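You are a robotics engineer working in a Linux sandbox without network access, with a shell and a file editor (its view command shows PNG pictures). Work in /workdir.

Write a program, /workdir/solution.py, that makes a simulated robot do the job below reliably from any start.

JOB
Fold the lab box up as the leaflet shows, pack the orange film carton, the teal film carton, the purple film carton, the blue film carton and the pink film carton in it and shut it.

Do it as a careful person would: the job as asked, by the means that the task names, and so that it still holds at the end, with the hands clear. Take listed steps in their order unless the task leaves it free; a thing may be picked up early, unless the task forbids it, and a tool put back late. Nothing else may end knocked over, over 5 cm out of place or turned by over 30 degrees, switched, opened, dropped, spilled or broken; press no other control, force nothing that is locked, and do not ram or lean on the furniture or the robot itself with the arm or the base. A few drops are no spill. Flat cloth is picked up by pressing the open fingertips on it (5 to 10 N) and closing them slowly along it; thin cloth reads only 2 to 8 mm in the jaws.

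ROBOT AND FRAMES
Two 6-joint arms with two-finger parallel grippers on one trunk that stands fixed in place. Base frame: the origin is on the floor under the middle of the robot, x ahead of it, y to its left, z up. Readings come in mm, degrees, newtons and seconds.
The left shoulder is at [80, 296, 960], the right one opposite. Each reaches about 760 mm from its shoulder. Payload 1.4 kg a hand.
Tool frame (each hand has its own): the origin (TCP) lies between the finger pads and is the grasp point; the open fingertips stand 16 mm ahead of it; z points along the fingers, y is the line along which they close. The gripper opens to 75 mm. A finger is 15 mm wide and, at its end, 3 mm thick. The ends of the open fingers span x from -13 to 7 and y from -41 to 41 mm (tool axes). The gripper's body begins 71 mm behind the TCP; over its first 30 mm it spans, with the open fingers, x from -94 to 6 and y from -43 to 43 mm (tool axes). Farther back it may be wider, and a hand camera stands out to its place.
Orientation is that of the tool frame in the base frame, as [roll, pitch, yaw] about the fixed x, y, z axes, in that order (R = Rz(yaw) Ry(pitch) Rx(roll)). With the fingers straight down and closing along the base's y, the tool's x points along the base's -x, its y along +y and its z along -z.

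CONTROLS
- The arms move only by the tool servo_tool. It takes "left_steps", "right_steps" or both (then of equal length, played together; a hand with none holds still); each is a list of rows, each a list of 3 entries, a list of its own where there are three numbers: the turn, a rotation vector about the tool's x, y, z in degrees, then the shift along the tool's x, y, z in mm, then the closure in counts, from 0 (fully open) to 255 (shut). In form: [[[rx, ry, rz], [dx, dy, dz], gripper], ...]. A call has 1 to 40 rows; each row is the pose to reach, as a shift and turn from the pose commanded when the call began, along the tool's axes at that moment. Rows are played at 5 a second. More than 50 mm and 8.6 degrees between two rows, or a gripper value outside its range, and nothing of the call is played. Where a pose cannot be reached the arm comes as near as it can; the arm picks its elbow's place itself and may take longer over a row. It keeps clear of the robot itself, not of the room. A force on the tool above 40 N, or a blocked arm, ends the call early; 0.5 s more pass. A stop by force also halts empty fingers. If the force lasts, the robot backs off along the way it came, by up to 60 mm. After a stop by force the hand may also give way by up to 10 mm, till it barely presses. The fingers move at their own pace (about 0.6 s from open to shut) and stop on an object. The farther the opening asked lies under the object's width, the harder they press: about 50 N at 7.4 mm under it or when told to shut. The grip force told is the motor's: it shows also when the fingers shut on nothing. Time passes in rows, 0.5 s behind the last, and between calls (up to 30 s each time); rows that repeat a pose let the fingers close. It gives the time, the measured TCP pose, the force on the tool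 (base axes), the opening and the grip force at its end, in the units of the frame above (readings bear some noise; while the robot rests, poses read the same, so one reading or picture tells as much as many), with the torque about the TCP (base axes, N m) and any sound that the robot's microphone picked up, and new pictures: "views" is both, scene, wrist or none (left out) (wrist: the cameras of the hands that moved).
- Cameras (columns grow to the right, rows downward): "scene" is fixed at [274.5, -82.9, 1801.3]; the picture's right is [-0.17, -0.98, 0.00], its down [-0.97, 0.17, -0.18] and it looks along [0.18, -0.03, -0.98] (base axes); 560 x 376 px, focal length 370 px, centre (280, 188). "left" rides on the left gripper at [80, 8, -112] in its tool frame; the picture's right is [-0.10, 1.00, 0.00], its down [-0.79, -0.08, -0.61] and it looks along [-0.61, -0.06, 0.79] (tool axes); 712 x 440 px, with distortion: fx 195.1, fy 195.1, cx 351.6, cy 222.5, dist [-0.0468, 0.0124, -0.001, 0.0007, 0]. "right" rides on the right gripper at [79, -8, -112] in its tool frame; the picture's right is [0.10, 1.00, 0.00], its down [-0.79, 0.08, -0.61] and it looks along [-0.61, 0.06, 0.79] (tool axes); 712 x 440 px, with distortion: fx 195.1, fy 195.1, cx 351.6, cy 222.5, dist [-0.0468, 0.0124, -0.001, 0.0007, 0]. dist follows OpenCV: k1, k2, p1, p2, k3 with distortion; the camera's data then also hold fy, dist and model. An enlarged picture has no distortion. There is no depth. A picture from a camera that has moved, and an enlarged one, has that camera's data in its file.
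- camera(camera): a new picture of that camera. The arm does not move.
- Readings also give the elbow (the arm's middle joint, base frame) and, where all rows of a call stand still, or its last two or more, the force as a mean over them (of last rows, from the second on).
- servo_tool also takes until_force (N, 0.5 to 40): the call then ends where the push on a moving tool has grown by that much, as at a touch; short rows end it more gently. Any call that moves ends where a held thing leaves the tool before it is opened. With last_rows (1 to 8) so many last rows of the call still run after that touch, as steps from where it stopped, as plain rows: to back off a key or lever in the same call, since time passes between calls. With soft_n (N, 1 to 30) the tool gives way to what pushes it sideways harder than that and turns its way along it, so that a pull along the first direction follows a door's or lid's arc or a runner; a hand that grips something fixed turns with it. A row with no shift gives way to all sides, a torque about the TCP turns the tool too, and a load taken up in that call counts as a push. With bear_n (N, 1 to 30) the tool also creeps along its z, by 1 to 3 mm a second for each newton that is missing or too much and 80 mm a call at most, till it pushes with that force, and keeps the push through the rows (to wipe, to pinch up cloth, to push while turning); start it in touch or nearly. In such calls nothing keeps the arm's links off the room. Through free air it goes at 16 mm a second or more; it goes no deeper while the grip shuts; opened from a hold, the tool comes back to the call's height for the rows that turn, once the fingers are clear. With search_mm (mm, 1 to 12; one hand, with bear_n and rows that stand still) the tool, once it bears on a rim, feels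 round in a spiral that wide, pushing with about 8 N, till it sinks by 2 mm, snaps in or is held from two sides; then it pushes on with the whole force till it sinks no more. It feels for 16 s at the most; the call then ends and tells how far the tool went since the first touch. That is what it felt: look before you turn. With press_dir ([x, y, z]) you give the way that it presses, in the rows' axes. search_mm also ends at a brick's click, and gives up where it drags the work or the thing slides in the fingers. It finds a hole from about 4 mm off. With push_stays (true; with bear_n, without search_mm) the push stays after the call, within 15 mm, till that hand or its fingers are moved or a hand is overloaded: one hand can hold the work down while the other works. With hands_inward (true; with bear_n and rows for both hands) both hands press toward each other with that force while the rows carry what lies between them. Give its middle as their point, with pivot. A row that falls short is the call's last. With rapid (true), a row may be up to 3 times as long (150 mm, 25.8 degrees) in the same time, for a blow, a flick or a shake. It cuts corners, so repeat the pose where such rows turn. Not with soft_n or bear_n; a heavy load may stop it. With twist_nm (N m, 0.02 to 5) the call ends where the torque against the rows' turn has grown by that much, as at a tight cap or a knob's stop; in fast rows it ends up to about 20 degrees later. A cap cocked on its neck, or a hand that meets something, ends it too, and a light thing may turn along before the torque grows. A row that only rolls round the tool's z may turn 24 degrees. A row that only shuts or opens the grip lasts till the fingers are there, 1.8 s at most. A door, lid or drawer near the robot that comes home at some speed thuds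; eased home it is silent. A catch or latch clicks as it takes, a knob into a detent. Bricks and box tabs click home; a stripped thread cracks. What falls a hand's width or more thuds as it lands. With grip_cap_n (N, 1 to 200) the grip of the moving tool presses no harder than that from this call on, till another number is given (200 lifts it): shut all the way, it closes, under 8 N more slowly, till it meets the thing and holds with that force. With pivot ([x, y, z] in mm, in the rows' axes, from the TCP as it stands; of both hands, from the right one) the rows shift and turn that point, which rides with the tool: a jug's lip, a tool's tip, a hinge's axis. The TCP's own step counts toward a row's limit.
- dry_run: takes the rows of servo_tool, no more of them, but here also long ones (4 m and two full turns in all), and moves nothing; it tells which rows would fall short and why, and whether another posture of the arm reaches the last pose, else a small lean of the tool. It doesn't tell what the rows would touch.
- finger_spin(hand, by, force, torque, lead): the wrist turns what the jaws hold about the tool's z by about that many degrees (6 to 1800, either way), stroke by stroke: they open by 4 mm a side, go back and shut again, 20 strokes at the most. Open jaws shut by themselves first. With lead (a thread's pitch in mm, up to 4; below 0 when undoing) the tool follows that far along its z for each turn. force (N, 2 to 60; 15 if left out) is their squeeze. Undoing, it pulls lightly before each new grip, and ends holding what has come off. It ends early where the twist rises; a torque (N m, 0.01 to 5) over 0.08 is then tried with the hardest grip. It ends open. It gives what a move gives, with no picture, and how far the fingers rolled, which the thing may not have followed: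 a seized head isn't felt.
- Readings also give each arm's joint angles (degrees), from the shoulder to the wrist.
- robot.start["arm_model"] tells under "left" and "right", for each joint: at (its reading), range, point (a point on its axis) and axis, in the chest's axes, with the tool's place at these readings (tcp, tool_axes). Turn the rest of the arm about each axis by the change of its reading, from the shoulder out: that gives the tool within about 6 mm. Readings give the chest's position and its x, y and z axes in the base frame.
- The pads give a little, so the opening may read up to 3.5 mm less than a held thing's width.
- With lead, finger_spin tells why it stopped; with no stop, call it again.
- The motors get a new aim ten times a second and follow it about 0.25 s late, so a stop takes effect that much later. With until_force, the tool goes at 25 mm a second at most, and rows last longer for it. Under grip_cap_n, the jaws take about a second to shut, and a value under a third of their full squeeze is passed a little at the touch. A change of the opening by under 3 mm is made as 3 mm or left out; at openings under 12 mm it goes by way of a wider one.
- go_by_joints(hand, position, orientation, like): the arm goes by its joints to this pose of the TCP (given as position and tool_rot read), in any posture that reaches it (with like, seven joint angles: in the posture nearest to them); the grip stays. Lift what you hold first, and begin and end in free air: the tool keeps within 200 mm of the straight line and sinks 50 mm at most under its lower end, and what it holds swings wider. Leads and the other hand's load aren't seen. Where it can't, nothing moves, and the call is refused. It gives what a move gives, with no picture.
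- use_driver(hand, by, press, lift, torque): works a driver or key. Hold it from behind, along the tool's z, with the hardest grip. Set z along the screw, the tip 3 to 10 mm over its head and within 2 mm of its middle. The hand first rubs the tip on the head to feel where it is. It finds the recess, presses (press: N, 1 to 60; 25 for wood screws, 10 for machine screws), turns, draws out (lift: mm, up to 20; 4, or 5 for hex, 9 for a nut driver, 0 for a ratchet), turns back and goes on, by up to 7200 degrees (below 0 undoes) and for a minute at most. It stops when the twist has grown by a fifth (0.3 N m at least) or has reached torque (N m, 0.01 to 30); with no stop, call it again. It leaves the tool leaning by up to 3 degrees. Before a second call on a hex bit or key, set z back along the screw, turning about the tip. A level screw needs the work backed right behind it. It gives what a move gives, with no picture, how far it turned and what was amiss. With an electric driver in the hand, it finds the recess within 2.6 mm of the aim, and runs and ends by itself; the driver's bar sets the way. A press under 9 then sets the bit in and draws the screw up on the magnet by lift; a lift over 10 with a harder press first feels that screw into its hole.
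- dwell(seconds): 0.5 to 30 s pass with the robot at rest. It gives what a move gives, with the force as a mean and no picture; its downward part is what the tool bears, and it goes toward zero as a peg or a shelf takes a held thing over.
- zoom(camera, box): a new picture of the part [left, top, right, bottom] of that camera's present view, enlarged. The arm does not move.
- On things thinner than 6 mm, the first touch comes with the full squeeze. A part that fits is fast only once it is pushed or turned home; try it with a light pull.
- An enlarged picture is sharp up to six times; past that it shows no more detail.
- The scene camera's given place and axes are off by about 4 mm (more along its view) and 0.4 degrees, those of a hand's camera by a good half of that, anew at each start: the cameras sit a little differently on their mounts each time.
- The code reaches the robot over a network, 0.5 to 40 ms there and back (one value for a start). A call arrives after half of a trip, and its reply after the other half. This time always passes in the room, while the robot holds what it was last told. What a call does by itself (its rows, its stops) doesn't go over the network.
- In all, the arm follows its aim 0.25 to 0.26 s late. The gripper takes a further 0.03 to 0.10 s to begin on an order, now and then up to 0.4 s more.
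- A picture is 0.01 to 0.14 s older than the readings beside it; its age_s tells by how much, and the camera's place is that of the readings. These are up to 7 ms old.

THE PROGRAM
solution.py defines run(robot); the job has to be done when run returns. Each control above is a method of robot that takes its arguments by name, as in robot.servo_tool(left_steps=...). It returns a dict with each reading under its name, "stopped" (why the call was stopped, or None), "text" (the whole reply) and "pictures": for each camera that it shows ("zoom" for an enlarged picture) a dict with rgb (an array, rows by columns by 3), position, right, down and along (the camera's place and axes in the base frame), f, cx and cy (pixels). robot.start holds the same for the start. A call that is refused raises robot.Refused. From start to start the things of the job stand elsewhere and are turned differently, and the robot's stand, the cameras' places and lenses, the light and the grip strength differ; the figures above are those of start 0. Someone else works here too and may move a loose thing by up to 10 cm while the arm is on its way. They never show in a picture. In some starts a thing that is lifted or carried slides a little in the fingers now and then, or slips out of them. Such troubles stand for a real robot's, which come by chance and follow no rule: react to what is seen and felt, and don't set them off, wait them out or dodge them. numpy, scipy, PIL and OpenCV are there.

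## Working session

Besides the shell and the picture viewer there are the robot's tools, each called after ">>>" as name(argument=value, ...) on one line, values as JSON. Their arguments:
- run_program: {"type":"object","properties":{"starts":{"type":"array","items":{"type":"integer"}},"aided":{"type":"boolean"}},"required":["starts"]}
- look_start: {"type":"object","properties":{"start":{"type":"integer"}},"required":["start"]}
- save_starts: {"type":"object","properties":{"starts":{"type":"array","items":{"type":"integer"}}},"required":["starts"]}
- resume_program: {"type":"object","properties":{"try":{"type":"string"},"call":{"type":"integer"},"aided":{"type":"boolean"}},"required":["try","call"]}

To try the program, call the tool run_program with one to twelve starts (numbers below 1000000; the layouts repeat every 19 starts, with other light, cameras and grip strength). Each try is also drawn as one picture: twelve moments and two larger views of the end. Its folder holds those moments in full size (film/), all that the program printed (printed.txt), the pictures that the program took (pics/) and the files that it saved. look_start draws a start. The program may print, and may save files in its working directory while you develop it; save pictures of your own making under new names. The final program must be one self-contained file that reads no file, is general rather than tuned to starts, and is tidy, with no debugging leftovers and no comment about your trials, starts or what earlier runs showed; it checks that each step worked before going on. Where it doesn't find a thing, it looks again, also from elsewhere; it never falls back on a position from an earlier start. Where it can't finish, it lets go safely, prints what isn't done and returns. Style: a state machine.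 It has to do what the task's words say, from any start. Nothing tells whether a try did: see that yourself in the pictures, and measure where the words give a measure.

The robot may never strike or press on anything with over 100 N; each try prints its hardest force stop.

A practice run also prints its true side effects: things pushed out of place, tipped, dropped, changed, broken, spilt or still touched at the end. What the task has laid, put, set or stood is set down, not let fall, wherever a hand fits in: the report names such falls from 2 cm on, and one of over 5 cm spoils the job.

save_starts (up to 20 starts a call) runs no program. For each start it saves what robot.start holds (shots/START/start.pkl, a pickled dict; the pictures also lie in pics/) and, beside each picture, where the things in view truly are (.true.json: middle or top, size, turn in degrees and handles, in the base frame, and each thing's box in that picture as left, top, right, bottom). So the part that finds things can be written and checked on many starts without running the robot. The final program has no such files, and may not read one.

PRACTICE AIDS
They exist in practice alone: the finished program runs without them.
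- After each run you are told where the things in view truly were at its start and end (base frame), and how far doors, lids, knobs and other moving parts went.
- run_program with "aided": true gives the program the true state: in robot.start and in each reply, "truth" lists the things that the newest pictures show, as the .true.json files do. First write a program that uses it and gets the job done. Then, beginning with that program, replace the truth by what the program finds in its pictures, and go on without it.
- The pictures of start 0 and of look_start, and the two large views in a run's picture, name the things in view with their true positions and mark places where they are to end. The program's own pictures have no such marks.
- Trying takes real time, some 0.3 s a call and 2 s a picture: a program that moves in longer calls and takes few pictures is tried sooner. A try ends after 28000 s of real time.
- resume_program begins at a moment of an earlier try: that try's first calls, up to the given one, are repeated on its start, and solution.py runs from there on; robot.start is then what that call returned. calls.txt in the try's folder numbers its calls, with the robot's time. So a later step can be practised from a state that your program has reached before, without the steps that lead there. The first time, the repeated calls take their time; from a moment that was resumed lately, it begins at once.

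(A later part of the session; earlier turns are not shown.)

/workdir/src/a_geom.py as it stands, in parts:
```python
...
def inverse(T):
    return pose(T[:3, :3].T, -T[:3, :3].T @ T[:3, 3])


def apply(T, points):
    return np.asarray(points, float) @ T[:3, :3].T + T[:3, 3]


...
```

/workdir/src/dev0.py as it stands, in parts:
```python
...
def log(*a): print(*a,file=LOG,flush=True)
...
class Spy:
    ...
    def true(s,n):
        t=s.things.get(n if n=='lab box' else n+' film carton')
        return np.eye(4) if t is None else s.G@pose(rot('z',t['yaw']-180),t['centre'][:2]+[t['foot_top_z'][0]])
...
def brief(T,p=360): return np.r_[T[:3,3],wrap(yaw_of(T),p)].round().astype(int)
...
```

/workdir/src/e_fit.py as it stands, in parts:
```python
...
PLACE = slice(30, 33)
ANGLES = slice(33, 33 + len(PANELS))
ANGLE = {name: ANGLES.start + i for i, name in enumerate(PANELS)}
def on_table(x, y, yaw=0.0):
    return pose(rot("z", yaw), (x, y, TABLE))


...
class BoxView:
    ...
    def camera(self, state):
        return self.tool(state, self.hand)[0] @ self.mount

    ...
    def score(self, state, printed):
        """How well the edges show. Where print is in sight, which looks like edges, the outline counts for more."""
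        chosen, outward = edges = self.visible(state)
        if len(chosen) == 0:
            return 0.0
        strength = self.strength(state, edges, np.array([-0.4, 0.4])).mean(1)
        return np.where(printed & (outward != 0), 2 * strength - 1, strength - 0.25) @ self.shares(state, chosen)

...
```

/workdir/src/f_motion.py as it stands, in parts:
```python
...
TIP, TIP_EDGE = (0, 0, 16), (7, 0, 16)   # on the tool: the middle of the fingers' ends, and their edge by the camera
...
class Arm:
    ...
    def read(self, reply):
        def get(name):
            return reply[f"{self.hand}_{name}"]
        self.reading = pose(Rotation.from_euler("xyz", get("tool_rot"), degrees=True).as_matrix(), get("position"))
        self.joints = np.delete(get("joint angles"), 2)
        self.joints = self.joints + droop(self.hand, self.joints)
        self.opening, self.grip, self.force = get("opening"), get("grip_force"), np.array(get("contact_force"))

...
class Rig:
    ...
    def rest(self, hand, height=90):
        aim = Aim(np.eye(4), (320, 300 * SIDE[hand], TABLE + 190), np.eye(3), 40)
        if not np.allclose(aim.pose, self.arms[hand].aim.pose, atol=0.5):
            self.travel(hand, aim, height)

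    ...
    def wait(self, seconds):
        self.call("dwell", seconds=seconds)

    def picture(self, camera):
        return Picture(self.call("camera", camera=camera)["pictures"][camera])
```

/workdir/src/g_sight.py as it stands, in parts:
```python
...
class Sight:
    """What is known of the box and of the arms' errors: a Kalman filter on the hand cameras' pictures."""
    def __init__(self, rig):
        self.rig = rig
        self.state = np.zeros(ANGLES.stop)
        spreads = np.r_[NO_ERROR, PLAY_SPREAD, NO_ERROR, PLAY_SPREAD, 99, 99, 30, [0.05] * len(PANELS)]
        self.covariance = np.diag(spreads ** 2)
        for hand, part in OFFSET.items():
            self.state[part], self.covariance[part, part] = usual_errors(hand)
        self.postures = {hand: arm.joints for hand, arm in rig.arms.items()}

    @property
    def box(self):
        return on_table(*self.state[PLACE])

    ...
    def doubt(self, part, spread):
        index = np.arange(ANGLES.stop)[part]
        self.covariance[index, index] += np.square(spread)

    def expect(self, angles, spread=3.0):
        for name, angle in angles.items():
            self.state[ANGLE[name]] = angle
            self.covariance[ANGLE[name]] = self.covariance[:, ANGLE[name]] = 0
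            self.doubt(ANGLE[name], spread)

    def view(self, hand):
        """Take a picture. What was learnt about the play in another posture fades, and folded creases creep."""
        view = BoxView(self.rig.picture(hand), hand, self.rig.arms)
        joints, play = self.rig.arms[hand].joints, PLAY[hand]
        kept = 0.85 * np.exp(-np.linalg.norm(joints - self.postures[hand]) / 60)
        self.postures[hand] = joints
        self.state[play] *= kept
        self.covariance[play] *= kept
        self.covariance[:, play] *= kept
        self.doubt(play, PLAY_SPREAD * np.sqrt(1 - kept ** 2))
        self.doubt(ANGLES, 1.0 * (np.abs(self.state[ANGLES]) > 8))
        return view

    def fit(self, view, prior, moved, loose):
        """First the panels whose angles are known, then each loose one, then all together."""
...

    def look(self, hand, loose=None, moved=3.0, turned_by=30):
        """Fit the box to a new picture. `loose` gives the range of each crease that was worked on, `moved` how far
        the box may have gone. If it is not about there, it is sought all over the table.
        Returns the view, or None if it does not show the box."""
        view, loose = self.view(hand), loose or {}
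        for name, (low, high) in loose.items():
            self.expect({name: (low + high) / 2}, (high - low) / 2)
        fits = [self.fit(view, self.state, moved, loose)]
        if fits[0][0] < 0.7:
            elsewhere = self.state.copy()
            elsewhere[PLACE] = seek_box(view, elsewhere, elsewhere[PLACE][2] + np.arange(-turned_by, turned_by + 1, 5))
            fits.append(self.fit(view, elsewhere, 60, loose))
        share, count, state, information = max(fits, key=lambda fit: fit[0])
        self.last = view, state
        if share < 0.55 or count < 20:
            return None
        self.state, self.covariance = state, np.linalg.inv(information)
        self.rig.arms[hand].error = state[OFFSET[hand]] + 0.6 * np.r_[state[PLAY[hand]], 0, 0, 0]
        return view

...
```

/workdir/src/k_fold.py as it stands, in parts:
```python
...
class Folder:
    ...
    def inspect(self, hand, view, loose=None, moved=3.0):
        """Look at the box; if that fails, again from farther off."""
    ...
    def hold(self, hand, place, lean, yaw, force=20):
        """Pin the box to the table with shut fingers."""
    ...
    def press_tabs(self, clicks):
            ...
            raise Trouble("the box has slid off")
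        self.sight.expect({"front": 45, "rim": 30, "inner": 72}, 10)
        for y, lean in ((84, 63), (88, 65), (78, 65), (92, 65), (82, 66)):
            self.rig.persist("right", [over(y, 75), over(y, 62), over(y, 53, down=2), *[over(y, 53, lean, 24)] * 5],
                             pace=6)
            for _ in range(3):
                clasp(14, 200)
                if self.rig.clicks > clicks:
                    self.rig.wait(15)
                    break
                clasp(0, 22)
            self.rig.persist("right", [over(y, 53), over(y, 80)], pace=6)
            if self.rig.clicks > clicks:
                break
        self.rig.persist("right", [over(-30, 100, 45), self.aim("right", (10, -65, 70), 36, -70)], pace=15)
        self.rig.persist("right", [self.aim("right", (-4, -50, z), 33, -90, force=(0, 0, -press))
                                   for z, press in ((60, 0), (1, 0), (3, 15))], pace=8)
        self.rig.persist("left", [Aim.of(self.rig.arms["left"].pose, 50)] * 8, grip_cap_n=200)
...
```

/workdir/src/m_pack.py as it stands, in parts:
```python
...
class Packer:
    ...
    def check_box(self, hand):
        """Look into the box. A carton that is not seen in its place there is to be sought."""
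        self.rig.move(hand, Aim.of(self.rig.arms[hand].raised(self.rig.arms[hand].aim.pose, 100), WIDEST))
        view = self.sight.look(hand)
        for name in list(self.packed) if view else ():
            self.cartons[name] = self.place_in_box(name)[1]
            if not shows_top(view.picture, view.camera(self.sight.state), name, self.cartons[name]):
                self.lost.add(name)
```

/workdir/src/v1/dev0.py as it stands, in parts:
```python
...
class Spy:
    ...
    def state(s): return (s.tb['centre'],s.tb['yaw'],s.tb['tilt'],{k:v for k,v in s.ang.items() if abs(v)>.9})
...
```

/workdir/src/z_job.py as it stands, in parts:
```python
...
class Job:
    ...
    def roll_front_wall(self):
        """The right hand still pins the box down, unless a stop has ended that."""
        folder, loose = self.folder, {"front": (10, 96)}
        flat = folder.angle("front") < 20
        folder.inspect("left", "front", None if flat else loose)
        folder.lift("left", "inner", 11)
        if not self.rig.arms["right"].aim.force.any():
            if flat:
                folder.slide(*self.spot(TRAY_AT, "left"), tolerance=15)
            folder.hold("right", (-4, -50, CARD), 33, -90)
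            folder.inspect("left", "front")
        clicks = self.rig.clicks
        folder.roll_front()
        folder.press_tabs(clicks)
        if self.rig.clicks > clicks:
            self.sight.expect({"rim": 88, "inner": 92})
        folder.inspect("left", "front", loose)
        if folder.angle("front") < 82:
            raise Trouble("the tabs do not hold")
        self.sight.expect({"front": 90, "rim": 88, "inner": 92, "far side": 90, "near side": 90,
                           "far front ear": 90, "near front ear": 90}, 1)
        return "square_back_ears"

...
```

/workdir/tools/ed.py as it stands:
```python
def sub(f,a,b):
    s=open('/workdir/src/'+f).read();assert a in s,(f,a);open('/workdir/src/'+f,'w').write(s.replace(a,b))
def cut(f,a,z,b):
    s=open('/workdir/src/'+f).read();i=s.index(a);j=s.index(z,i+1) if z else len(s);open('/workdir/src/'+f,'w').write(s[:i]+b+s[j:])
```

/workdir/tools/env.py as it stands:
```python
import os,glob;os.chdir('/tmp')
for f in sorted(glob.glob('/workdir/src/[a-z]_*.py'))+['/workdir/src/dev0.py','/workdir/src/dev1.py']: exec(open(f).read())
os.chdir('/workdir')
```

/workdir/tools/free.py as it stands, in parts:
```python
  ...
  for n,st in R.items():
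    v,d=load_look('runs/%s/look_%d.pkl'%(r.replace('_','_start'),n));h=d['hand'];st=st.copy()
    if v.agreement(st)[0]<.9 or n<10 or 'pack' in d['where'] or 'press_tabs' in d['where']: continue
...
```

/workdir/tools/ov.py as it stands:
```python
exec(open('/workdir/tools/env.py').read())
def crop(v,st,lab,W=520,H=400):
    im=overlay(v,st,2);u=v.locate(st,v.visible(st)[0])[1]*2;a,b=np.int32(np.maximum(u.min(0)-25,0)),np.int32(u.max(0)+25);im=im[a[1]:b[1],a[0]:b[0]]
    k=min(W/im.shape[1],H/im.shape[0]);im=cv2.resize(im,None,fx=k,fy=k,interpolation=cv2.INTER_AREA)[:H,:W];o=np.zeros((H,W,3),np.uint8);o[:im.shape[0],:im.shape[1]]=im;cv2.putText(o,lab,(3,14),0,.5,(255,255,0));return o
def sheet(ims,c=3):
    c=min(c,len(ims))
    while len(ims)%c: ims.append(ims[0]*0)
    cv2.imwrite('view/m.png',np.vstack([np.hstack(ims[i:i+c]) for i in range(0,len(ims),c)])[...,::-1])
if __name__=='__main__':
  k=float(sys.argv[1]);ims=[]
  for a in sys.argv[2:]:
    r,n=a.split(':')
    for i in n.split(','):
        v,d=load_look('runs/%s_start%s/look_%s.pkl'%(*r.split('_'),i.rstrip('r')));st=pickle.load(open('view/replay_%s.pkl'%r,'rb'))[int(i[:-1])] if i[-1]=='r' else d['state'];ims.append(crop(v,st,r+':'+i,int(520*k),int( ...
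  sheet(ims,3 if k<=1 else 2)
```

```bash
cd /workdir && cut -c1-200 runs/137_start235/log.txt; grep -n "dwell" runs/137_start235/calls.txt | head
```

```text
# roll_front_wall 389 t=826
  look 405 l  1.00 162  inner 8/7
  look 419 l  1.00 159  inner 20/21
  TEXT 430 stopped in row 3 (left hand): the held thing left the tool; CPM go>roll_front_wall>roll_front>persist
  TEXT 438 heard: click, click go>roll_front_wall>press_tabs>clasp>persist
  look 446 l  1.00 177  front 88/89
# square_back_ears 446 t=979
  look 459 r  1.00 120  FBE 80/81 NBE 85/85
 ear FBE 133
  look 467 r  1.00 119  FS 90/? FBE 91/92
 ear NBE 142
  look 475 r  1.00 120  NS 91/89 NBE 94/94
# crease_lid 475 t=1060
END 476 t=1060 front 90 rim 85 inner 94 FFE 90 NFE 90 FS 89 NS 89 FBE 92 NBE 94
203:203 326.8 s dwell
205:205 336.4 s dwell
217:217 361.8 s dwell
219:219 373.1 s dwell
231:231 399.5 s dwell
247:247 444.3 s dwell
280:280 515.5 s dwell
282:282 525.1 s dwell
294:294 550.3 s dwell
296:296 561.5 s dwell
```

```bash
cd /workdir && cat > /tmp/e.py <<'E'
exec(open('/workdir/tools/ed.py').read())
sub('k_fold.py','''                    self.rig.wait(15)
''','')
E
python3 /tmp/e.py; cat > src/x2.py <<'E'
def go(tag):
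    f,rig=JOB.folder,JOB.rig
    def show(t):
        S.camera(camera='scene');S.camera(camera='left');m=rig.arms['left'];B=inverse(S.true('lab box'))
        log(t,[S.ang[n] for n in('front','rim','inner')],'rim' in S.seen,apply(B@m.pose,TIP).round(),m.force.round(),brief(S.true('lab box')))
    rig.rest('left');rig.rest('right');show('start')
    for p,lean,F in (((0,68,49),45,18),((0,60,46),45,18),((0,60,46),45,26),((0,56,44),45,18)):
        f.hold('left',p,lean,0,F);show((p,lean,F));rig.wait(20);show(' waited')
        f.inspect('left','front');show(' off')
E
./mk 'FROM="137_start235@446";FATAL=False'
```

```text
(no output)
```

>>> resume_program(try="137_start235", call=446, aided=true)

```text
start 235: the program ran to its end; ended at 2066 s after 478 calls; force stops 0; side effects: none; picture: runs/138_start235/film.png
truly, at the start (base frame, mm): lab box middle [327.0, 110.0, 741.0], turned -168.0 degrees; orange film carton middle [584.0, 394.0, 754.0], turned 154.0 degrees; lab box inside top [327.0, 109.0, 743.0], turned -168.0 degrees; teal film carton middle [626.0, 60.0, 754.0], turned -79.0 degrees; purple film carton middle [541.0, 175.0, 754.0], turned 90.0 degrees; blue film carton middle [546.0, 17.0, 758.0], turned -84.0 degrees; pink film carton middle [519.0, 98.0, 758.0], turned 169.0 degrees; lab box front wall middle [305.0, 209.0, 741.0], turned to -0.0 degrees (shut 90.0, open 0.0); lab box wall top middle [299.0, 236.0, 741.0], turned to -0.0 degrees (shut 90.0, open 0.0); lab box inner wall middle [293.0, 262.0, 741.0], turned to 0.0 degrees (shut 90.0, open 0.0); lab box left front ear middle [408.0, 233.0, 741.0], turned to -0.0 degrees (shut 90.0, open 0.0); lab box right front ear middle [202.0, 188.0, 741.0],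 turned to -0.0 degrees (shut 90.0, open 0.0); lab box left side middle [430.0, 133.0, 741.0], turned to 0.0 degrees (shut 90.0, open 0.0); lab box right side middle [223.0, 88.0, 741.0], turned to 0.0 degrees (shut 90.0, open 0.0); lab box back wall middle [348.0, 12.0, 741.0], turned to -0.0 degrees (shut 90.0, open 0.0); lab box left back ear middle [451.0, 35.0, 741.0], turned to 0.0 degrees (shut 90.0, open 0.0)
truly, at the end (base frame, mm): lab box middle [348.0, 31.0, 741.0], turned -177.0 degrees; lab box inside top [348.0, 29.0, 743.0], turned -177.0 degrees; lab box wall top middle [345.0, 104.0, 789.0], turned to 93.2 degrees (shut 90.0, open 0.0); lab box front wall middle [344.0, 108.0, 766.0], turned to 89.4 degrees (shut 90.0, open 0.0); lab box inner wall middle [345.0, 100.0, 765.0], turned to 85.9 degrees (shut 90.0, open 0.0); lab box lid flap middle [345.0, 96.0, 768.0], turned to 86.3 degrees (shut 90.0, open 0.0); lab box back wall middle [351.0, -47.0, 766.0], turned to 87.4 degrees (shut 90.0, open 0.0); lab box lid middle [348.0, 24.0, 789.0], turned to 93.3 degrees (shut 90.0, open 0.0); lab box right side middle [266.0, 27.0, 766.0], turned to 89.8 degrees (shut 90.0, open 0.0); lab box right lid wing middle [271.0, 23.0, 770.0], turned to 88.0 degrees (shut 90.0, open 0.0); lab box left side middle [429.0, 34.0, 766.0], turned to 89.7 degrees (shut 90.0, open 0.0); yellow-dotted cap middle [365.0, 575.0, 746.0], turned 90.0 degrees; blue-dotted cap middle [460.0, 575.0, 746.0], turned 90.0 degrees; green-dotted cap middle [270.0, 635.0, 746.0], turned 90.0 degrees; green-taped lens middle [365.0, 665.0, 773.0], turned -105.0 degrees; white-taped lens middle [465.0, 665.0, 776.0], turned -95.0 degrees
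truly, parts that move: lab box front wall turns from 90 (shut) to 0 (open) degrees: -0 at the start, -0.1 to 90.5 on the way, 89.4 at the end; lab box wall top turns from 90 (shut) to 0 (open) degrees: -0 at the start, -0.4 to 95 on the way, 93.2 at the end; lab box inner wall turns from 90 (shut) to 0 (open) degrees: 0 at the start, 0 to 124.6 on the way, 85.9 at the end; lab box left front ear turns from 90 (shut) to 0 (open) degrees: -0 at the start, -0 to 96.8 on the way, 89.6 at the end; lab box right front ear turns from 90 (shut) to 0 (open) degrees: -0 at the start, -0 to 90.2 on the way, 89.6 at the end; lab box left side turns from 90 (shut) to 0 (open) degrees: 0 at the start, 0 to 89.8 on the way, 89.7 at the end; lab box right side turns from 90 (shut) to 0 (open) degrees: 0 at the start, 0 to 89.8 on the way, 89.8 at the end; lab box back wall turns from 90 (shut) to 0 (open) degrees: -0 at the start, -0.5 to 90.5 on the way, 87.4 at the end
The box is folded, packed and shut.
```

```bash
cd /workdir && cut -c1-200 runs/138_start235/log.txt
```

```text
# square_back_ears 447 t=980
  look 460 r  1.00 120  FBE 81/81 NBE 86/85
 ear FBE 133
  look 468 r  1.00 119  FS 91/? FBE 90/91
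 ear NBE 142
  look 476 r  1.00 120  NS 91/89 NBE 93/92
# crease_lid 476 t=1060
  look 508 r  1.00 193  flap 12/13
  TEXT 516 stopped in row 11 (right hand): the held thing left the tool; CPM go>crease_lid>lift>stroke
  look 520 r  0.96 186  flap 23/24
  look 534 r  1.00 186  flap 35/35
  look 547 r  1.00 219  NW 9/13
  look 561 r  1.00 207  NW 28/29
  look 575 r  1.00 203  NW 38/38
 lay flap 112
  look 590 r  0.99 105  flap 55/57
 lay flap 121
  look 598 r  0.99 106  flap 66/66
 lay NW 149
  look 606 r  1.00 124  NW 91/90
  look 638 r  1.00 142  FW 12/13
  look 652 r  1.00 141  FW 26/27
  look 666 r  1.00 132  FW 36/35
 lay FW 149
  look 681 r  1.00 149  FW 92/90
# raise_back_wall 681 t=1575
  look 722 l  1.00 150  back 35/?
# pack 722 t=1665
 pick 722 orange l cost 15 [352 416 740 -90]
 -> z8,-0
  look 746 l  0.91 100 [ 5  3 -1] NBE 91/85
 pick 746 teal l cost 0 [448 308 740 -90]
 -> z7,0
  look 760 l  1.00 91 [4 4 0] NBE 91/85
  look 769 l  0.99 105  NBE 91/85
 pick 769 purple l cost 0 [541 173 740 -90]
 -> z6,2
  held 780 [  3.2   0.  -17.3] [0. 0. 0.] [ 4 -4 -2  0] 0
  look 783 l  1.00 91  NBE 92/85
  held 784 [  4.8   0.  -20.4] [0. 0. 0.] [-2 -3  3  0] 0
  look 794 l  1.00 78  NBE 92/85
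 pick 794 blue r cost 0 [ 544 -172  740  -75]
 -> z16,-6
  look 808 r  0.91 114  NBE 91/85
  look 819 r  0.97 90 [ 1 -4  0] NBE 92/85
 pick 819 pink l cost 0 [292 404 740 -75]
 -> z20,2
  look 835 l  0.94 141 [ 3 -4  0] NBE 91/85
  look 846 l  0.99 170 [ 2 -5  0] NBE 91/84
# shut 846 t=1851
  look 849 l  0.98 293  front 98/89 NBE 91/84
  look 860 l  1.00 156  front 97/89 lid 62/61 flap 67/?
  look 862 l  1.00 150  front 97/89 lid 69/67 flap 72/66
  look 864 l  1.00 146  front 97/89 lid 69/67 flap 75/66
  look 868 l  0.98 121  front 99/89 lid 83/82 flap 109/101
  look 870 l  1.00 118  front 99/89 lid 81/82 flap 67/?
  look 872 l  1.00 122  front 98/89 lid 82/83 flap 72/92
# check_lid 875 t=1928
  look 880 l  1.00 133  front 99/89 back 80/? lid 99/95 flap 55/85
  look 881 l  1.00 119  front 98/89 lid 91/95 flap 65/85
TROUBLE 891 the lid does not stay shut check_lid
  look 900 l  1.00 129  front 98/89 back 79/? lid 99/94 flap 55/86
  look 901 l  0.95 119  front 98/89 lid 87/94 flap 61/86
TROUBLE 911 the lid does not stay shut check_lid
  look 920 l  1.00 128  front 99/89 back 89/? lid 92/93 flap 55/86
  look 921 l  1.00 126  front 99/89 lid 91/93 flap 62/86
END 924 t=2066 front 89 rim 93 inner 86 FFE 90 NFE 90 FS 90 NS 90 back 87 FBE 89 flap 86 NW 88 NBE 89 FW 88 lid 93
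```

```bash
cd /workdir && cat tools/replay.py; python3 tools/ov.py 1.3 138_235:846,849,880,901; nproc
```

```text
# replay.py 'code' run... : re-run the filter on recorded looks
import os;os.environ['OMP_NUM_THREADS']=os.environ['OPENBLAS_NUM_THREADS']='1'
exec(open('/workdir/tools/env.py').read())
import types,multiprocessing
cv2.setNumThreads(1);NS=types.SimpleNamespace;SHOW=5
exec(sys.argv[1])
def one(r):
    fs=sorted(glob.glob('runs/%s/look_*.pkl'%r.replace('_','_start')),key=lambda f:int(f.split('_')[-1][:-4]));s=None;E=[];A=[];bad=[];out={};t0=time.time();G=[];stale=[]
    for f in fs:
        n=int(f.split('_')[-1][:-4]);d=pickle.load(open(f,'rb'));p=loadpic(d['p'])
        rig=NS(arms={h:NS(joints=q,opening=o,mount=d['mount']) for h,(q,o) in d['postures'].items()},picture=lambda h:p)
        if s is None: s=Sight(rig);prev=d['prior']
        s.rig=rig;s.postures=dict(d['old'])
        if 'survey' not in d['where'] and hasattr(s,'settle_errors') and not hasattr(s,'_x'): s.settle_errors();s._x=1
        if not np.allclose(prev[PLACE],d['prior'][PLACE]) and not np.allclose(last[PLACE],d['prior'][PLACE]): s.state[PLACE]=d['prior'][PLACE]
        for k,i in ANGLE.items():
            if prev[i]!=d['prior'][i] and d['prior'][i]==round(d['prior'][i]): s.expect({k:d['prior'][i]},d['cov'][i,i]**.5)
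        a,k=d['args'];a=list(a);loose=(a[0] if a else 0) or {}
        if loose: a[0]={m:(min(lo,max(d['ang'][m]-12,-45 if 'ear' in m else -3)),max(hi,d['ang'][m]+3)) if m in d['seen'] else (lo,hi) for m,(lo,hi) in loose.items()}
        ok=s.look(d['hand'],*a,**k);prev=d['state'];last=d['prior'];v,st=s.last;out[n]=st;G.append(v.agreement(st)[0])
        t=d['things']['lab box'];D=inverse(on_table(*t['centre'][:2],t['yaw']-180))@on_table(*st[PLACE]);e=np.r_[D[:2,3],yaw_of(D)]
        if 'survey' in d['where']: continue
        E.append(e)
        if not ok: bad.append((99,'%d:NO'%n))
        if abs(e).max()>4.5: bad.append((abs(e).max()*1.3,'%d:%s'%(n,e.round().astype(int))))
        for m in d['seen']:
            x=st[ANGLE[m]]-d['ang'][m]
            if m in loose:
                A.append(x)
                if abs(x)>5: bad.append((abs(x),'%d:%s %.0f/%.0f'%(n,ab(m),st[ANGLE[m]],d['ang'][m])))
            elif m not in('rim','inner'): stale.append(x)
    pickle.dump(out,open('view/replay_%s.pkl'%r,'wb'));E=np.array(E);A=np.abs(A)
    return '%s box rms %s max %s ang %.1f >5:%d/%d stale>5:%d share %.3f %.1fs | '%(r,np.sqrt((E**2).mean(0)),abs(E).max(0).round().astype(int),np.sqrt((A**2).mean()),(A>5).sum(),len(A),(np.abs(stale)>5).sum(),np.mean(G),(time.time()-t0)/len(fs))+' '.join(b for _,b in sorted(bad)[::-1][:SHOW])
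import re
for o in multiprocessing.Pool(2).imap(one,sys.argv[2:]): print(re.sub(' +',' ',o).replace('[ ','['))
2
```

View /workdir/view/m.png

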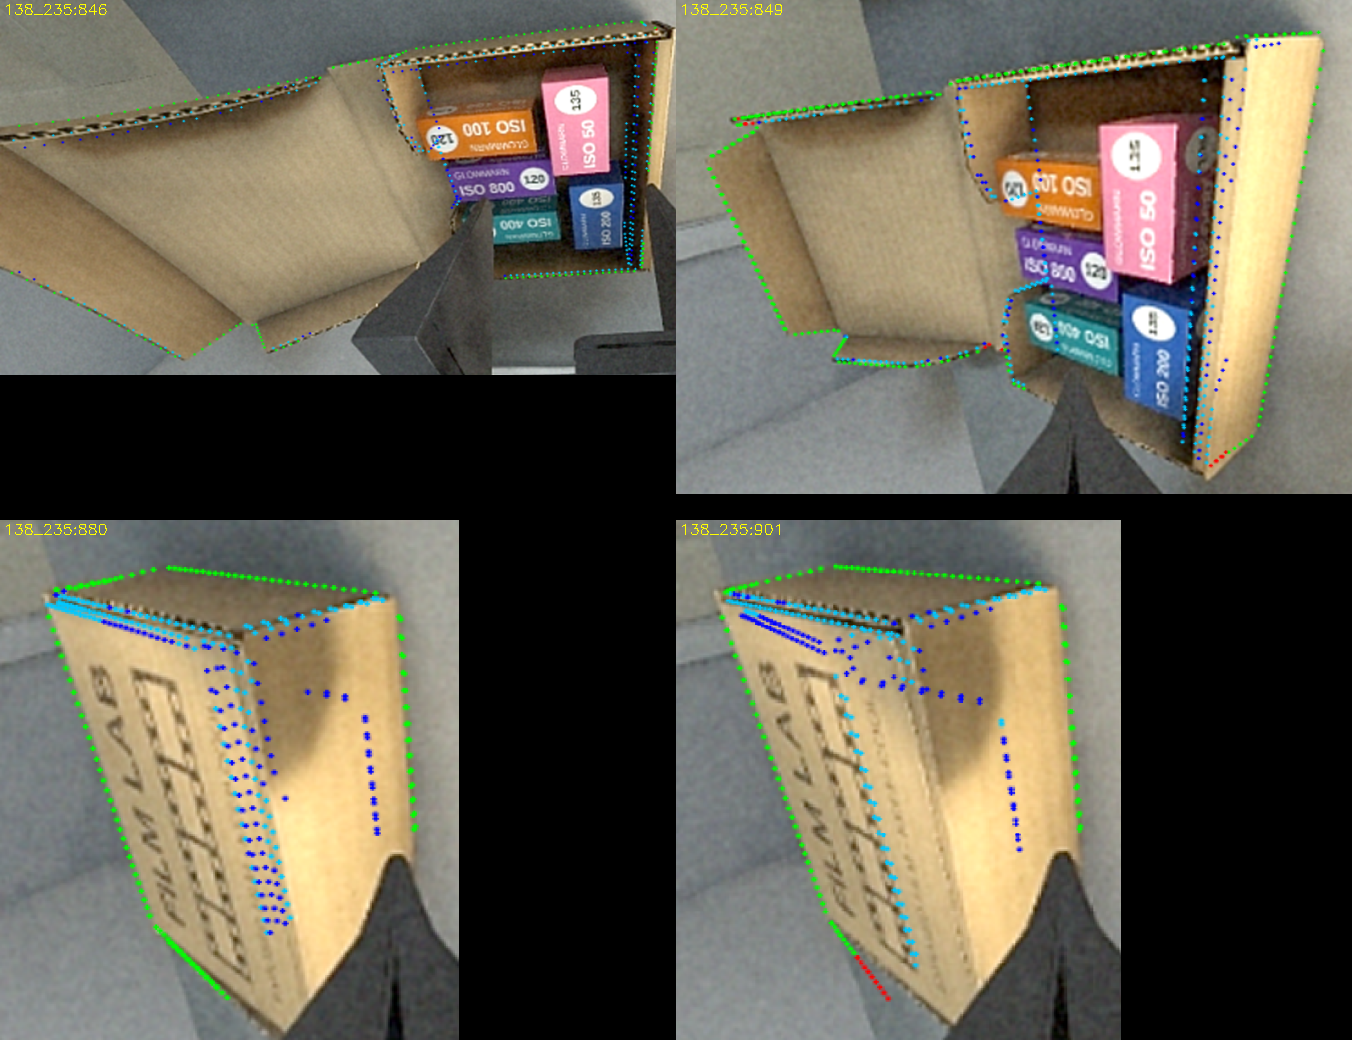

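```bash
cd /workdir && cat > /tmp/e.py <<'E'
exec(open('/workdir/tools/ed.py').read())
sub('g_sight.py','''        self.postures = {hand: arm.joints for hand, arm in rig.arms.items()}
''','''        self.postures = {hand: arm.joints for hand, arm in rig.arms.items()}
        self.locked = {}   # the angles of the creases that the tabs hold
''')
sub('g_sight.py','''        self.doubt(ANGLES, 1.0 * (np.abs(self.state[ANGLES]) > 8))
''','''        self.doubt(ANGLES, 1.0 * (np.abs(self.state[ANGLES]) > 8))
        self.expect(self.locked, 0.7)
''')
sub('z_job.py','''        self.sight.expect({"front": 90, "rim": 88, "inner": 92, "far side": 90, "near side": 90,
                           "far front ear": 90, "near front ear": 90}, 1)
''','''        self.sight.locked = {"front": 90, "rim": 88, "inner": 91, "far side": 89.5, "near side": 89.5,
                             "far front ear": 90, "near front ear": 90}
''')
E
python3 /tmp/e.py; python3 - <<'E'
s=open('/workdir/tools/replay.py').read()
s=s.replace("exec(sys.argv[1])","LOCK={'front': 90, 'rim': 88, 'inner': 91, 'far side': 89.5, 'near side': 89.5,'far front ear': 90, 'near front ear': 90}\nexec(sys.argv[1])")
s=s.replace("        s.rig=rig;","        if 'square_back' in d['where']: s.locked=LOCK\n        s.rig=rig;")
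s=s.replace("s=Sight(rig);prev=d['prior']","s=Sight(rig);prev=last=d['prior'];s.state,s.covariance=(s.state,s.covariance) if 'survey' in d['where'] else (d['prior'].copy(),d['cov'].copy())")
open('/workdir/tools/replay.py','w').write(s)
E
R="138_235 136_226 136_227 136_228"; (time python3 tools/replay.py 'LOCK={}' $R) > view/r0.txt 2>&1; cat view/r0.txt
```

```text
138_235 box rms [1.7 1.8 0.3] max [5 5 1] ang 7.8 >5:9/37 stale>5:33 share 0.990 0.6s | 901:flap 61/86 921:flap 64/86 872:flap 72/92 881:flap 66/85 864:flap 75/66
136_226 box rms [1.4 1.2 0.4] max [4 4 1] ang 4.2 >5:5/58 stale>5:16 share 0.977 0.3s | 866:flap 73/92 868:flap 76/92 877:flap 70/86 860:flap 72/66 858:flap 71/66
136_227 box rms [1.6 1.4 0.4] max [5 4 1] ang 5.5 >5:6/60 stale>5:7 share 0.963 0.3s | 227:FFE -20/0 877:flap 73/92 888:flap 66/84 879:flap 76/92 875:lid 66/82
136_228 box rms [1.6 2.1 0.4] max [6 8 1] ang 4.1 >5:6/54 stale>5:2 share 0.948 0.3s | 862:flap 66/84 853:flap 74/91 827:[1 -8 1] 181:[6 -2 -1] 794:[4 -6 0]

real	0m59.552s
user	1m53.444s
sys	0m0.709s
```

```bash
cd /workdir && R="138_235 136_226 136_227 136_228"; python3 tools/replay.py '' $R
```

```text
138_235 box rms [2.2 2.2 0.3] max [6 8 1] ang 7.7 >5:9/37 stale>5:18 share 0.988 0.6s | 901:flap 59/86 872:flap 72/92 921:flap 67/86 881:flap 65/85 846:[4 -8 0]
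136_226 box rms [1.6 1.3 0.4] max [6 4 1] ang 4.2 >5:4/58 stale>5:10 share 0.976 0.3s | 866:flap 74/92 877:flap 69/86 868:flap 77/92 742:[6 2 -1] 860:flap 71/66
136_227 box rms [1.8 1.5 0.4] max [7 4 1] ang 5.8 >5:6/60 stale>5:6 share 0.965 0.3s | 877:flap 64/92 227:FFE -20/0 888:flap 66/84 879:flap 76/92 755:[7 0 1]
136_228 box rms [1.5 1.6 0.4] max [6 4 1] ang 4.1 >5:5/54 stale>5:1 share 0.952 0.3s | 862:flap 66/84 853:flap 74/91 181:[6 -2 -1] 254:FFE -20/-13 732:[5 1 0]
```

```bash
cd /workdir && cat > tools/lidcmp.py <<'E'
exec(open('/workdir/tools/env.py').read())
for r in sys.argv[1:]:
    out=pickle.load(open('view/replay_%s.pkl'%r,'rb'));o=[];ey=[]
    for n,st in out.items():
        d=pickle.load(open('runs/%s/look_%d.pkl'%(r.replace('_','_start'),n),'rb'))
        t=d['things']['lab box'];D=inverse(on_table(*t['centre'][:2],t['yaw']-180))@on_table(*st[PLACE])
        if 'pack' in d['where'] or 'hold' in d['where'] and 'shut' in d['where']: ey.append(int(round(D[1,3])))
        if 'see_lid' in d['where']: o.append('%.0f/%.0f'%(st[ANGLE['lid']]+st[ANGLE['back']]-90,d['ang']['lid']-2.3))
    print(r,ey,*o)
E
R="138_235 136_226 136_227 136_228 136_229 136_230 136_231 136_232 136_234 136_236 136_237"; python3 tools/replay.py 'LOCK={}' $R >/dev/null; python3 tools/lidcmp.py $R;  python3 tools/replay.py '' $R >/dev/null; echo; python3 tools/lidcmp.py $R
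```

```text
138_235 [0, 3, 4, 3, 2, 2, 3, -4, -4, -5, 1] 56/58 68/65 76/65 76/80 68/80 38/80 82/93 38/93 82/91 38/91 82/91 90/91
136_226 [-1, 0, 1, 0, 0, 0, 1, -2, -1, -1, -2] 56/55 68/64 76/62 76/80 68/81 38/81 82/92 93/92
136_227 [-2, -2, 0, -2, 0, 0, -1, 0, 0, 1, -1] 56/56 68/63 76/62 76/79 68/80 38/80 82/93 94/93
136_228 [-2, 0, -2, -1, -2, -2, -6, -5, -4, -8, -4] 56/57 68/63 76/60 76/80 38/83 82/93 93/93
136_229 [-2, 0, 0, 1, 0, 1, 1, 0, 0, 0, -2] 56/58 68/63 76/60 76/80 68/81 38/82 82/92 92/92
136_230 [-1, 0, 0, 0, -1, -1, 0, -2, -1, 0, -1] 56/57 68/63 76/63 76/78 68/80 38/80 82/92 92/92
136_231 [0, 2, 2, 1, 3, 1, 0, -2, -1, 0, -5, -2] 56/55 68/65 76/64 76/80 68/81 38/81 82/92 93/92
136_232 [-1, 0, 0, 1, 0, 0, 0, 2, 1, -4, -3] 56/55 68/64 76/63 76/80 68/82 38/82 82/93 93/93
136_234 [-2, -1, -2, -1, -1, -1, -1, -6, -3, -4, -3] 56/57 68/64 76/63 76/80 38/83 82/93 92/93
136_236 [-1, -1, -2, 0, 1, 1, 2, -5, -6, -6, -1] 56/56 68/64 76/60 76/79 68/83 38/84 82/92 93/92
136_237 [-3, -2, -2, -1, -2, -2, -1, -2, -3, -3, -2] 56/57 68/63 76/60 76/80 68/82 38/82 82/91 92/91

138_235 [1, 4, 3, 3, 2, 2, 1, -6, -6, -8, 0] 56/58 68/65 76/65 76/80 68/80 38/80 82/93 38/93 82/91 38/91 82/91 92/91
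136_226 [0, 2, 2, 2, 1, 2, 1, -1, -1, 0, -1] 56/55 68/64 76/62 76/80 68/81 38/81 82/92 93/92
136_227 [-1, 0, 2, 0, 2, 3, 1, 2, 2, 2, -1] 56/56 68/63 76/62 76/79 68/80 38/80 82/93 94/93
136_228 [-1, 1, 0, 0, -1, 0, 3, 3, 1, 0, -2] 56/57 68/63 76/60 76/80 38/83 82/93 93/93
136_229 [-1, 0, 1, 2, 0, 1, 1, 1, -1, 0, -1] 56/58 68/63 76/60 76/80 68/81 38/82 82/92 93/92
136_230 [0, 0, 1, 0, 0, 0, -1, -2, -1, 0, -1] 56/57 68/63 76/63 76/78 68/80 38/80 82/92 92/92
136_231 [1, 2, 3, 2, 3, 0, 0, -2, -2, -1, -7, -3] 56/55 68/65 76/64 76/80 68/81 38/81 82/92 93/92
136_232 [-1, 1, 0, 2, 1, 1, 0, 2, 1, 2, -2] 56/55 68/64 76/63 76/80 68/82 38/82 82/93 93/93
136_234 [-1, 1, 0, 0, 1, 1, 0, -5, -5, -5, -4] 56/57 68/64 76/63 76/80 38/83 82/93 94/93
136_236 [0, 0, 0, 1, 2, 2, 3, -5, -7, -8, -1] 56/56 68/64 76/60 76/79 68/83 38/84 82/92 93/92
136_237 [-2, -1, 0, 0, -2, -1, 0, 0, -1, 0, -1] 56/57 68/63 76/60 76/80 68/82 38/82 82/91 92/91
```

```bash
cd /workdir && sed -i 's/out\[n\]=st;/out[n]=st.copy();/' tools/replay.py && python3 - <<'E'
exec(open('/workdir/tools/env.py').read())
for r in ('136_start236','136_start234'):
    fs=sorted(glob.glob('runs/%s/look_*.pkl'%r),key=lambda f:int(f.split('_')[-1][:-4]))
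    print([(int(f.split('_')[-1][:-4]),d['hand'][0],d['where'].split('>')[-1]) for f in fs for d in [pickle.load(open(f,'rb'))] if 'pack' in d['where']])
E
```

```text
[(789, 'l', 'a'), (798, 'l', 'a'), (811, 'l', 'a'), (822, 'l', 'a'), (836, 'l', 'a'), (847, 'l', 'a'), (861, 'r', 'a'), (872, 'r', 'a'), (888, 'l', 'a'), (899, 'l', 'a')]
[(713, 'l', 'a'), (722, 'l', 'a'), (735, 'l', 'a'), (745, 'l', 'a'), (759, 'l', 'a'), (770, 'l', 'a'), (786, 'r', 'a'), (797, 'r', 'a'), (811, 'r', 'a'), (822, 'r', 'a')]
```

```bash
cd /workdir && python3 tools/ov.py 1.35 136_236:861r,872r,888r,899r
```

```text
(no output)
```

View /workdir/view/m.png

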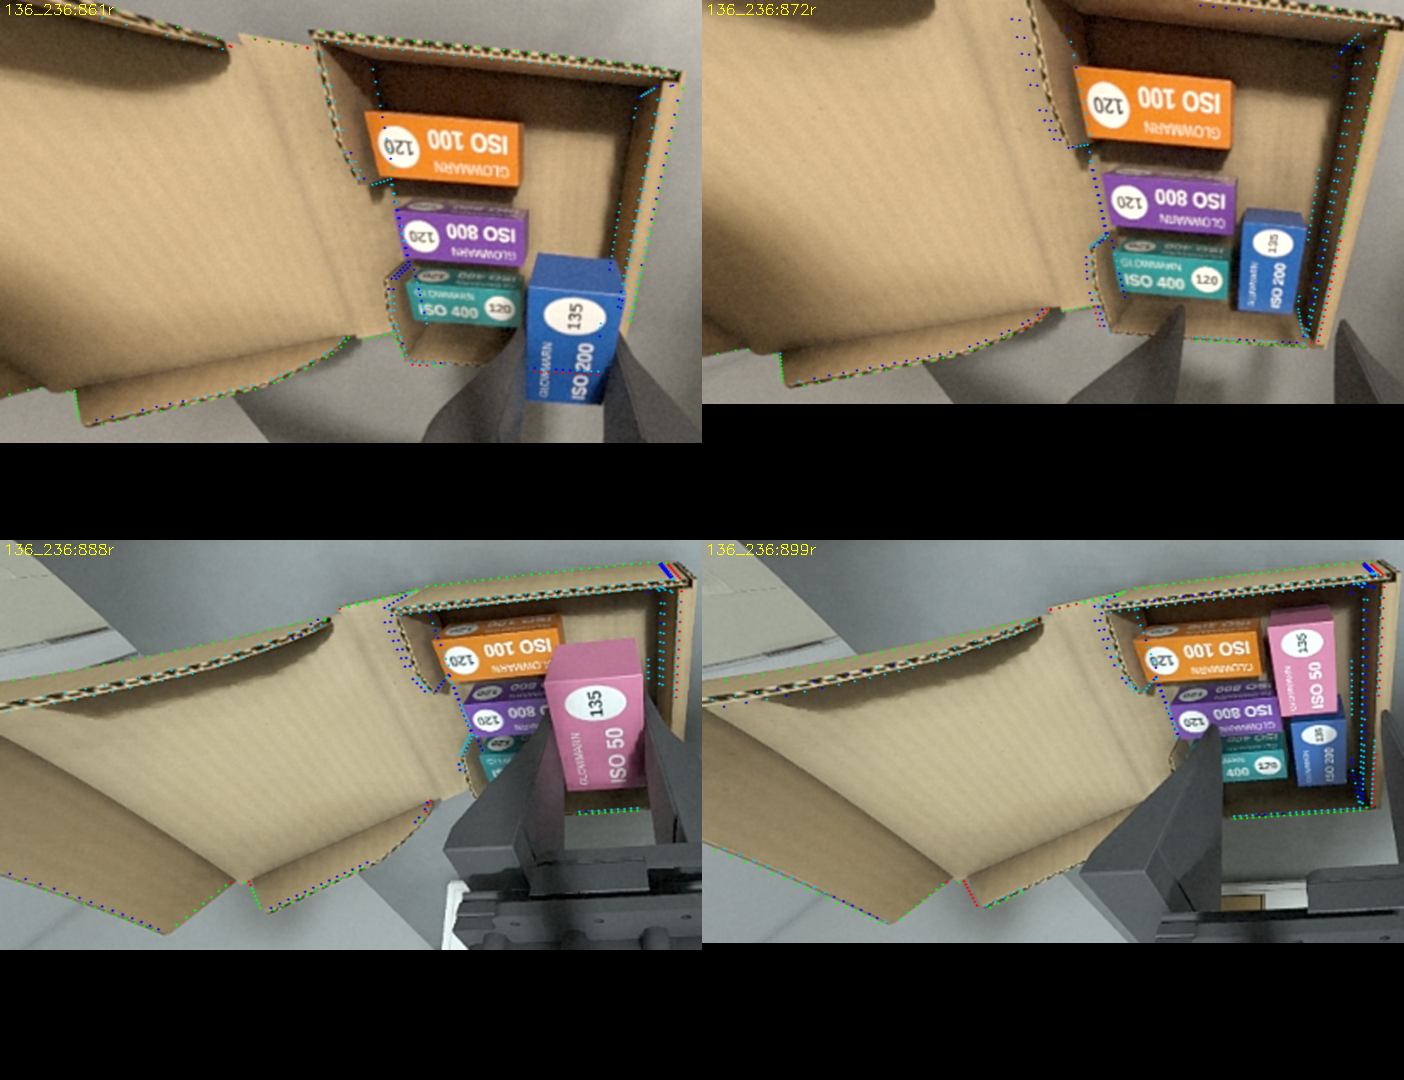

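```bash
cd /workdir && cat > /tmp/e.py <<'E'
exec(open('/workdir/tools/ed.py').read())
sub('g_sight.py','''    def look(self, hand, loose=None, moved=3.0, turned_by=30):
        """Fit the box to a new picture. `loose` gives the range of each crease that was worked on, `moved` how far
        the box may have gone. If it is not about there, it is sought all over the table.
        Returns the view, or None if it does not show the box."""
''','''    def look(self, hand, loose=None, moved=3.0, turned_by=30, pushed=(0,)):
        """Fit the box to a new picture. `loose` gives the range of each crease that was worked on, `moved` how far
        the box may have gone, `pushed` guesses at its shift in y. If it is not about there, it is sought all over
        the table. Returns the view, or None if it does not show the box."""
''')
sub('g_sight.py','''        fits = [self.fit(view, self.state, moved, loose)]
''','''        guesses = np.repeat([self.state], len(pushed), axis=0)
        guesses[:, PLACE.start + 1] += pushed
        fits = [max((self.fit(view, guess, moved, loose) for guess in guesses), key=lambda fit: view.score(fit[2], True))]
''')
sub('m_pack.py','''        view = self.sight.look(hand)
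''','''        view = self.sight.look(hand, pushed=(-5, 0, 5, 10))
''')
E
python3 /tmp/e.py; sed -i "s/        ok=s.look(/        if 'check_box' in d['where']: k=dict(k,pushed=(-5,0,5,10))\n        ok=s.look(/" tools/replay.py
R="138_235 136_226 136_227 136_228 136_229 136_230 136_231 136_232 136_234 136_236 136_237";  python3 tools/replay.py '' $R >/dev/null; python3 tools/lidcmp.py $R
```

```text
138_235 [1, 4, 3, 4, 2, 3, 1, 1, 0, 2, 2] 61/58 67/65 67/65 77/80 78/80 79/80 93/93 94/93 93/91 93/91 92/91 92/91
136_226 [0, 2, 2, 3, 2, 3, 1, 0, 0, 2, -1] 58/55 68/64 65/62 79/80 80/81 80/81 92/92 93/92
136_227 [-1, 0, 2, 1, 2, 6, 2, 4, 2, 3, -1] 59/56 66/63 65/62 79/79 79/80 79/80 93/93 94/93
136_228 [-1, 1, 0, 0, -1, 0, 3, 3, 1, 0, -2] 60/57 66/63 63/60 80/80 82/83 92/93 93/93
136_229 [-1, 0, 1, 4, 1, 2, 1, 3, 1, 1, -1] 61/58 66/63 63/60 80/80 80/81 80/82 93/92 93/92
136_230 [0, 1, 1, 0, 0, 1, 0, -1, 0, 3, 0] 60/57 66/63 66/63 78/78 78/80 78/80 92/92 93/92
136_231 [1, 1, 2, 3, 3, -1, -1, 0, -1, 0, 1, 0] 57/55 67/65 66/64 80/80 78/81 78/81 93/92 93/92
136_232 [-1, 1, 0, 2, 1, 1, 0, 3, 2, 2, -2] 58/55 66/64 66/63 79/80 80/82 81/82 93/93 94/93
136_234 [-1, 2, 1, 4, 3, 3, 1, 4, 2, 3, -1] 60/57 67/64 65/63 81/80 82/83 93/93 94/93
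136_236 [0, 2, 0, 3, 2, 3, 3, 4, 2, 1, 1] 59/56 67/64 64/60 79/79 83/83 83/84 92/92 93/92
136_237 [-2, 0, 0, -1, -2, 0, 0, 0, -1, -1, -1] 60/57 66/63 64/60 79/80 81/82 81/82 92/91 92/91
```

```bash
cd /workdir && R="138_235 136_226 136_227 136_228 136_229 136_230 136_231 136_232 136_234 136_236 136_237";  python3 tools/replay.py 'LOCK["front"]=88.5' $R >/dev/null; python3 tools/lidcmp.py $R
```

```text
138_235 [0, 2, 2, 1, 0, 1, 0, 2, -1, 0, 1] 61/58 67/65 67/65 79/80 78/80 79/80 93/93 94/93 92/91 92/91 92/91 92/91
136_226 [-1, 2, 1, 3, 1, 2, 0, 0, 0, 0, -2] 59/55 68/64 65/62 79/80 80/81 80/81 92/92 93/92
136_227 [-3, -1, 0, -1, 2, 3, 0, 2, 1, 1, -1] 59/56 66/63 65/62 79/79 79/80 79/80 93/93 94/93
136_228 [-3, 0, -2, -1, -2, -1, 2, 2, 0, -1, -3] 60/57 66/63 63/60 80/80 82/83 92/93 94/93
136_229 [-2, 0, -1, 2, 0, 1, 0, 1, 0, 2, -1] 61/58 66/63 63/60 80/80 80/81 80/82 93/92 93/92
136_230 [-2, 0, -1, -1, -2, 0, -2, -1, 0, 2, -1] 60/57 66/63 66/63 78/78 78/80 78/80 92/92 93/92
136_231 [-1, 1, 1, 1, 3, -1, -2, -1, -2, -1, 1, -1] 57/55 67/65 66/64 80/80 78/81 78/81 93/92 93/92
136_232 [-2, 0, -1, 1, 0, 0, 0, 3, 1, 2, -2] 58/55 66/64 66/63 80/80 80/82 80/82 93/93 94/93
136_234 [-2, 1, -1, -1, -1, 1, -1, 0, 0, 3, -2] 60/57 67/64 65/63 81/80 82/83 93/93 94/93
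136_236 [-2, 0, -1, 0, 0, 1, 2, 3, 1, 0, 0] 59/56 67/64 64/60 79/79 83/83 83/84 92/92 93/92
136_237 [-3, -1, -2, -1, -3, -1, -1, -2, -2, -1, -2] 60/57 66/63 64/60 65/80 81/82 81/82 92/91 92/91
```

```bash
cd /workdir && sed -i 's/self.sight.locked = {"front": 90,/self.sight.locked = {"front": 88.5,/' src/z_job.py && sed -i 's/^    f,rig=JOB.folder,JOB.rig/    f,rig=JOB.folder,JOB.rig;JOB.sight.locked={}/' src/x2.py && ./mk 'FROM="137_start235@446";FATAL=False' x2 && tail -3 solution.py
```

```text
    for p,lean,F in (((0,68,49),45,18),((0,60,46),45,18),((0,60,46),45,26),((0,56,44),45,18)):
        f.hold('left',p,lean,0,F);show((p,lean,F));rig.wait(20);show(' waited')
        f.inspect('left','front');show(' off')
```

>>> resume_program(try="137_start235", call=446, aided=true)

```text
start 235: the program ran to its end; ended at 1117 s after 73 calls; force stops 0; side effects: none; picture: runs/139_start235/film.png
truly, at the start (base frame, mm): lab box middle [327.0, 110.0, 741.0], turned -168.0 degrees; orange film carton middle [584.0, 394.0, 754.0], turned 154.0 degrees; lab box inside top [327.0, 109.0, 743.0], turned -168.0 degrees; teal film carton middle [626.0, 60.0, 754.0], turned -79.0 degrees; purple film carton middle [541.0, 175.0, 754.0], turned 90.0 degrees; blue film carton middle [546.0, 17.0, 758.0], turned -84.0 degrees; pink film carton middle [519.0, 98.0, 758.0], turned 169.0 degrees; lab box front wall middle [305.0, 209.0, 741.0], turned to -0.0 degrees (shut 90.0, open 0.0); lab box wall top middle [299.0, 236.0, 741.0], turned to -0.0 degrees (shut 90.0, open 0.0); lab box inner wall middle [293.0, 262.0, 741.0], turned to 0.0 degrees (shut 90.0, open 0.0); lab box left front ear middle [408.0, 233.0, 741.0], turned to -0.0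 degrees (shut 90.0, open 0.0); lab box right front ear middle [202.0, 188.0, 741.0], turned to -0.0 degrees (shut 90.0, open 0.0); lab box left side middle [430.0, 133.0, 741.0], turned to 0.0 degrees (shut 90.0, open 0.0); lab box right side middle [223.0, 88.0, 741.0], turned to 0.0 degrees (shut 90.0, open 0.0); lab box back wall middle [348.0, 12.0, 741.0], turned to -0.0 degrees (shut 90.0, open 0.0); lab box left back ear middle [451.0, 35.0, 741.0], turned to 0.0 degrees (shut 90.0, open 0.0)
truly, at the end (base frame, mm): lab box middle [392.0, 32.0, 742.0], turned -179.0 degrees; orange film carton middle [355.0, 417.0, 754.0], turned 90.0 degrees; lab box inside top [392.0, 31.0, 743.0], turned -179.0 degrees; teal film carton middle [452.0, 310.0, 754.0], turned -91.0 degrees; purple film carton middle [541.0, 175.0, 754.0], turned 90.0 degrees; blue film carton middle [545.0, -172.0, 758.0], turned 105.0 degrees; pink film carton middle [296.0, 412.0, 758.0], turned 104.0 degrees; lab box wall top middle [391.0, 106.0, 790.0], turned to 84.5 degrees (shut 90.0, open 0.0); lab box front wall middle [391.0, 109.0, 766.0], turned to 89.4 degrees (shut 90.0, open 0.0); lab box inner wall middle [391.0, 102.0, 766.0], turned to 94.6 degrees (shut 90.0, open 0.0); lab box left side middle [474.0, 33.0, 766.0], turned to 89.0 degrees (shut 90.0, open 0.0); lab box right side middle [310.0, 32.0, 766.0], turned to 89.0 degrees (shut 90.0, open 0.0); lab box lid flap middle [395.0, -255.0, 741.0], turned to -0.0 degrees (shut 90.0, open 0.0); lab box left back ear middle [448.0, -44.0, 766.0], turned to 81.4 degrees (shut 90.0, open 0.0); lab box right lid wing middle [299.0, -168.0, 742.0], turned to 0.1 degrees (shut 90.0, open 0.0); lab box right back ear middle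 [338.0, -44.0, 766.0], turned to 85.1 degrees (shut 90.0, open 0.0)
truly, parts that move: lab box front wall turns from 90 (shut) to 0 (open) degrees: -0 at the start, -0 to 90.5 on the way, 89.4 at the end; lab box wall top turns from 90 (shut) to 0 (open) degrees: -0 at the start, -0 to 86 on the way, 84.5 at the end; lab box inner wall turns from 90 (shut) to 0 (open) degrees: 0 at the start, 0 to 94.6 on the way, 94.6 at the end; lab box left front ear turns from 90 (shut) to 0 (open) degrees: -0 at the start, -0 to 90.1 on the way, 89.6 at the end; lab box right front ear turns from 90 (shut) to 0 (open) degrees: -0 at the start, -0 to 90.1 on the way, 89.6 at the end; lab box left side turns from 90 (shut) to 0 (open) degrees: 0 at the start, 0 to 89 on the way, 89 at the end; lab box right side turns from 90 (shut) to 0 (open) degrees: 0 at the start, 0 to 89 on the way, 89 at the end; lab box back wall turns from 90 (shut) to 0 (open) degrees: -0 at the start, -0 to -0 on the way, -0 at the end
```

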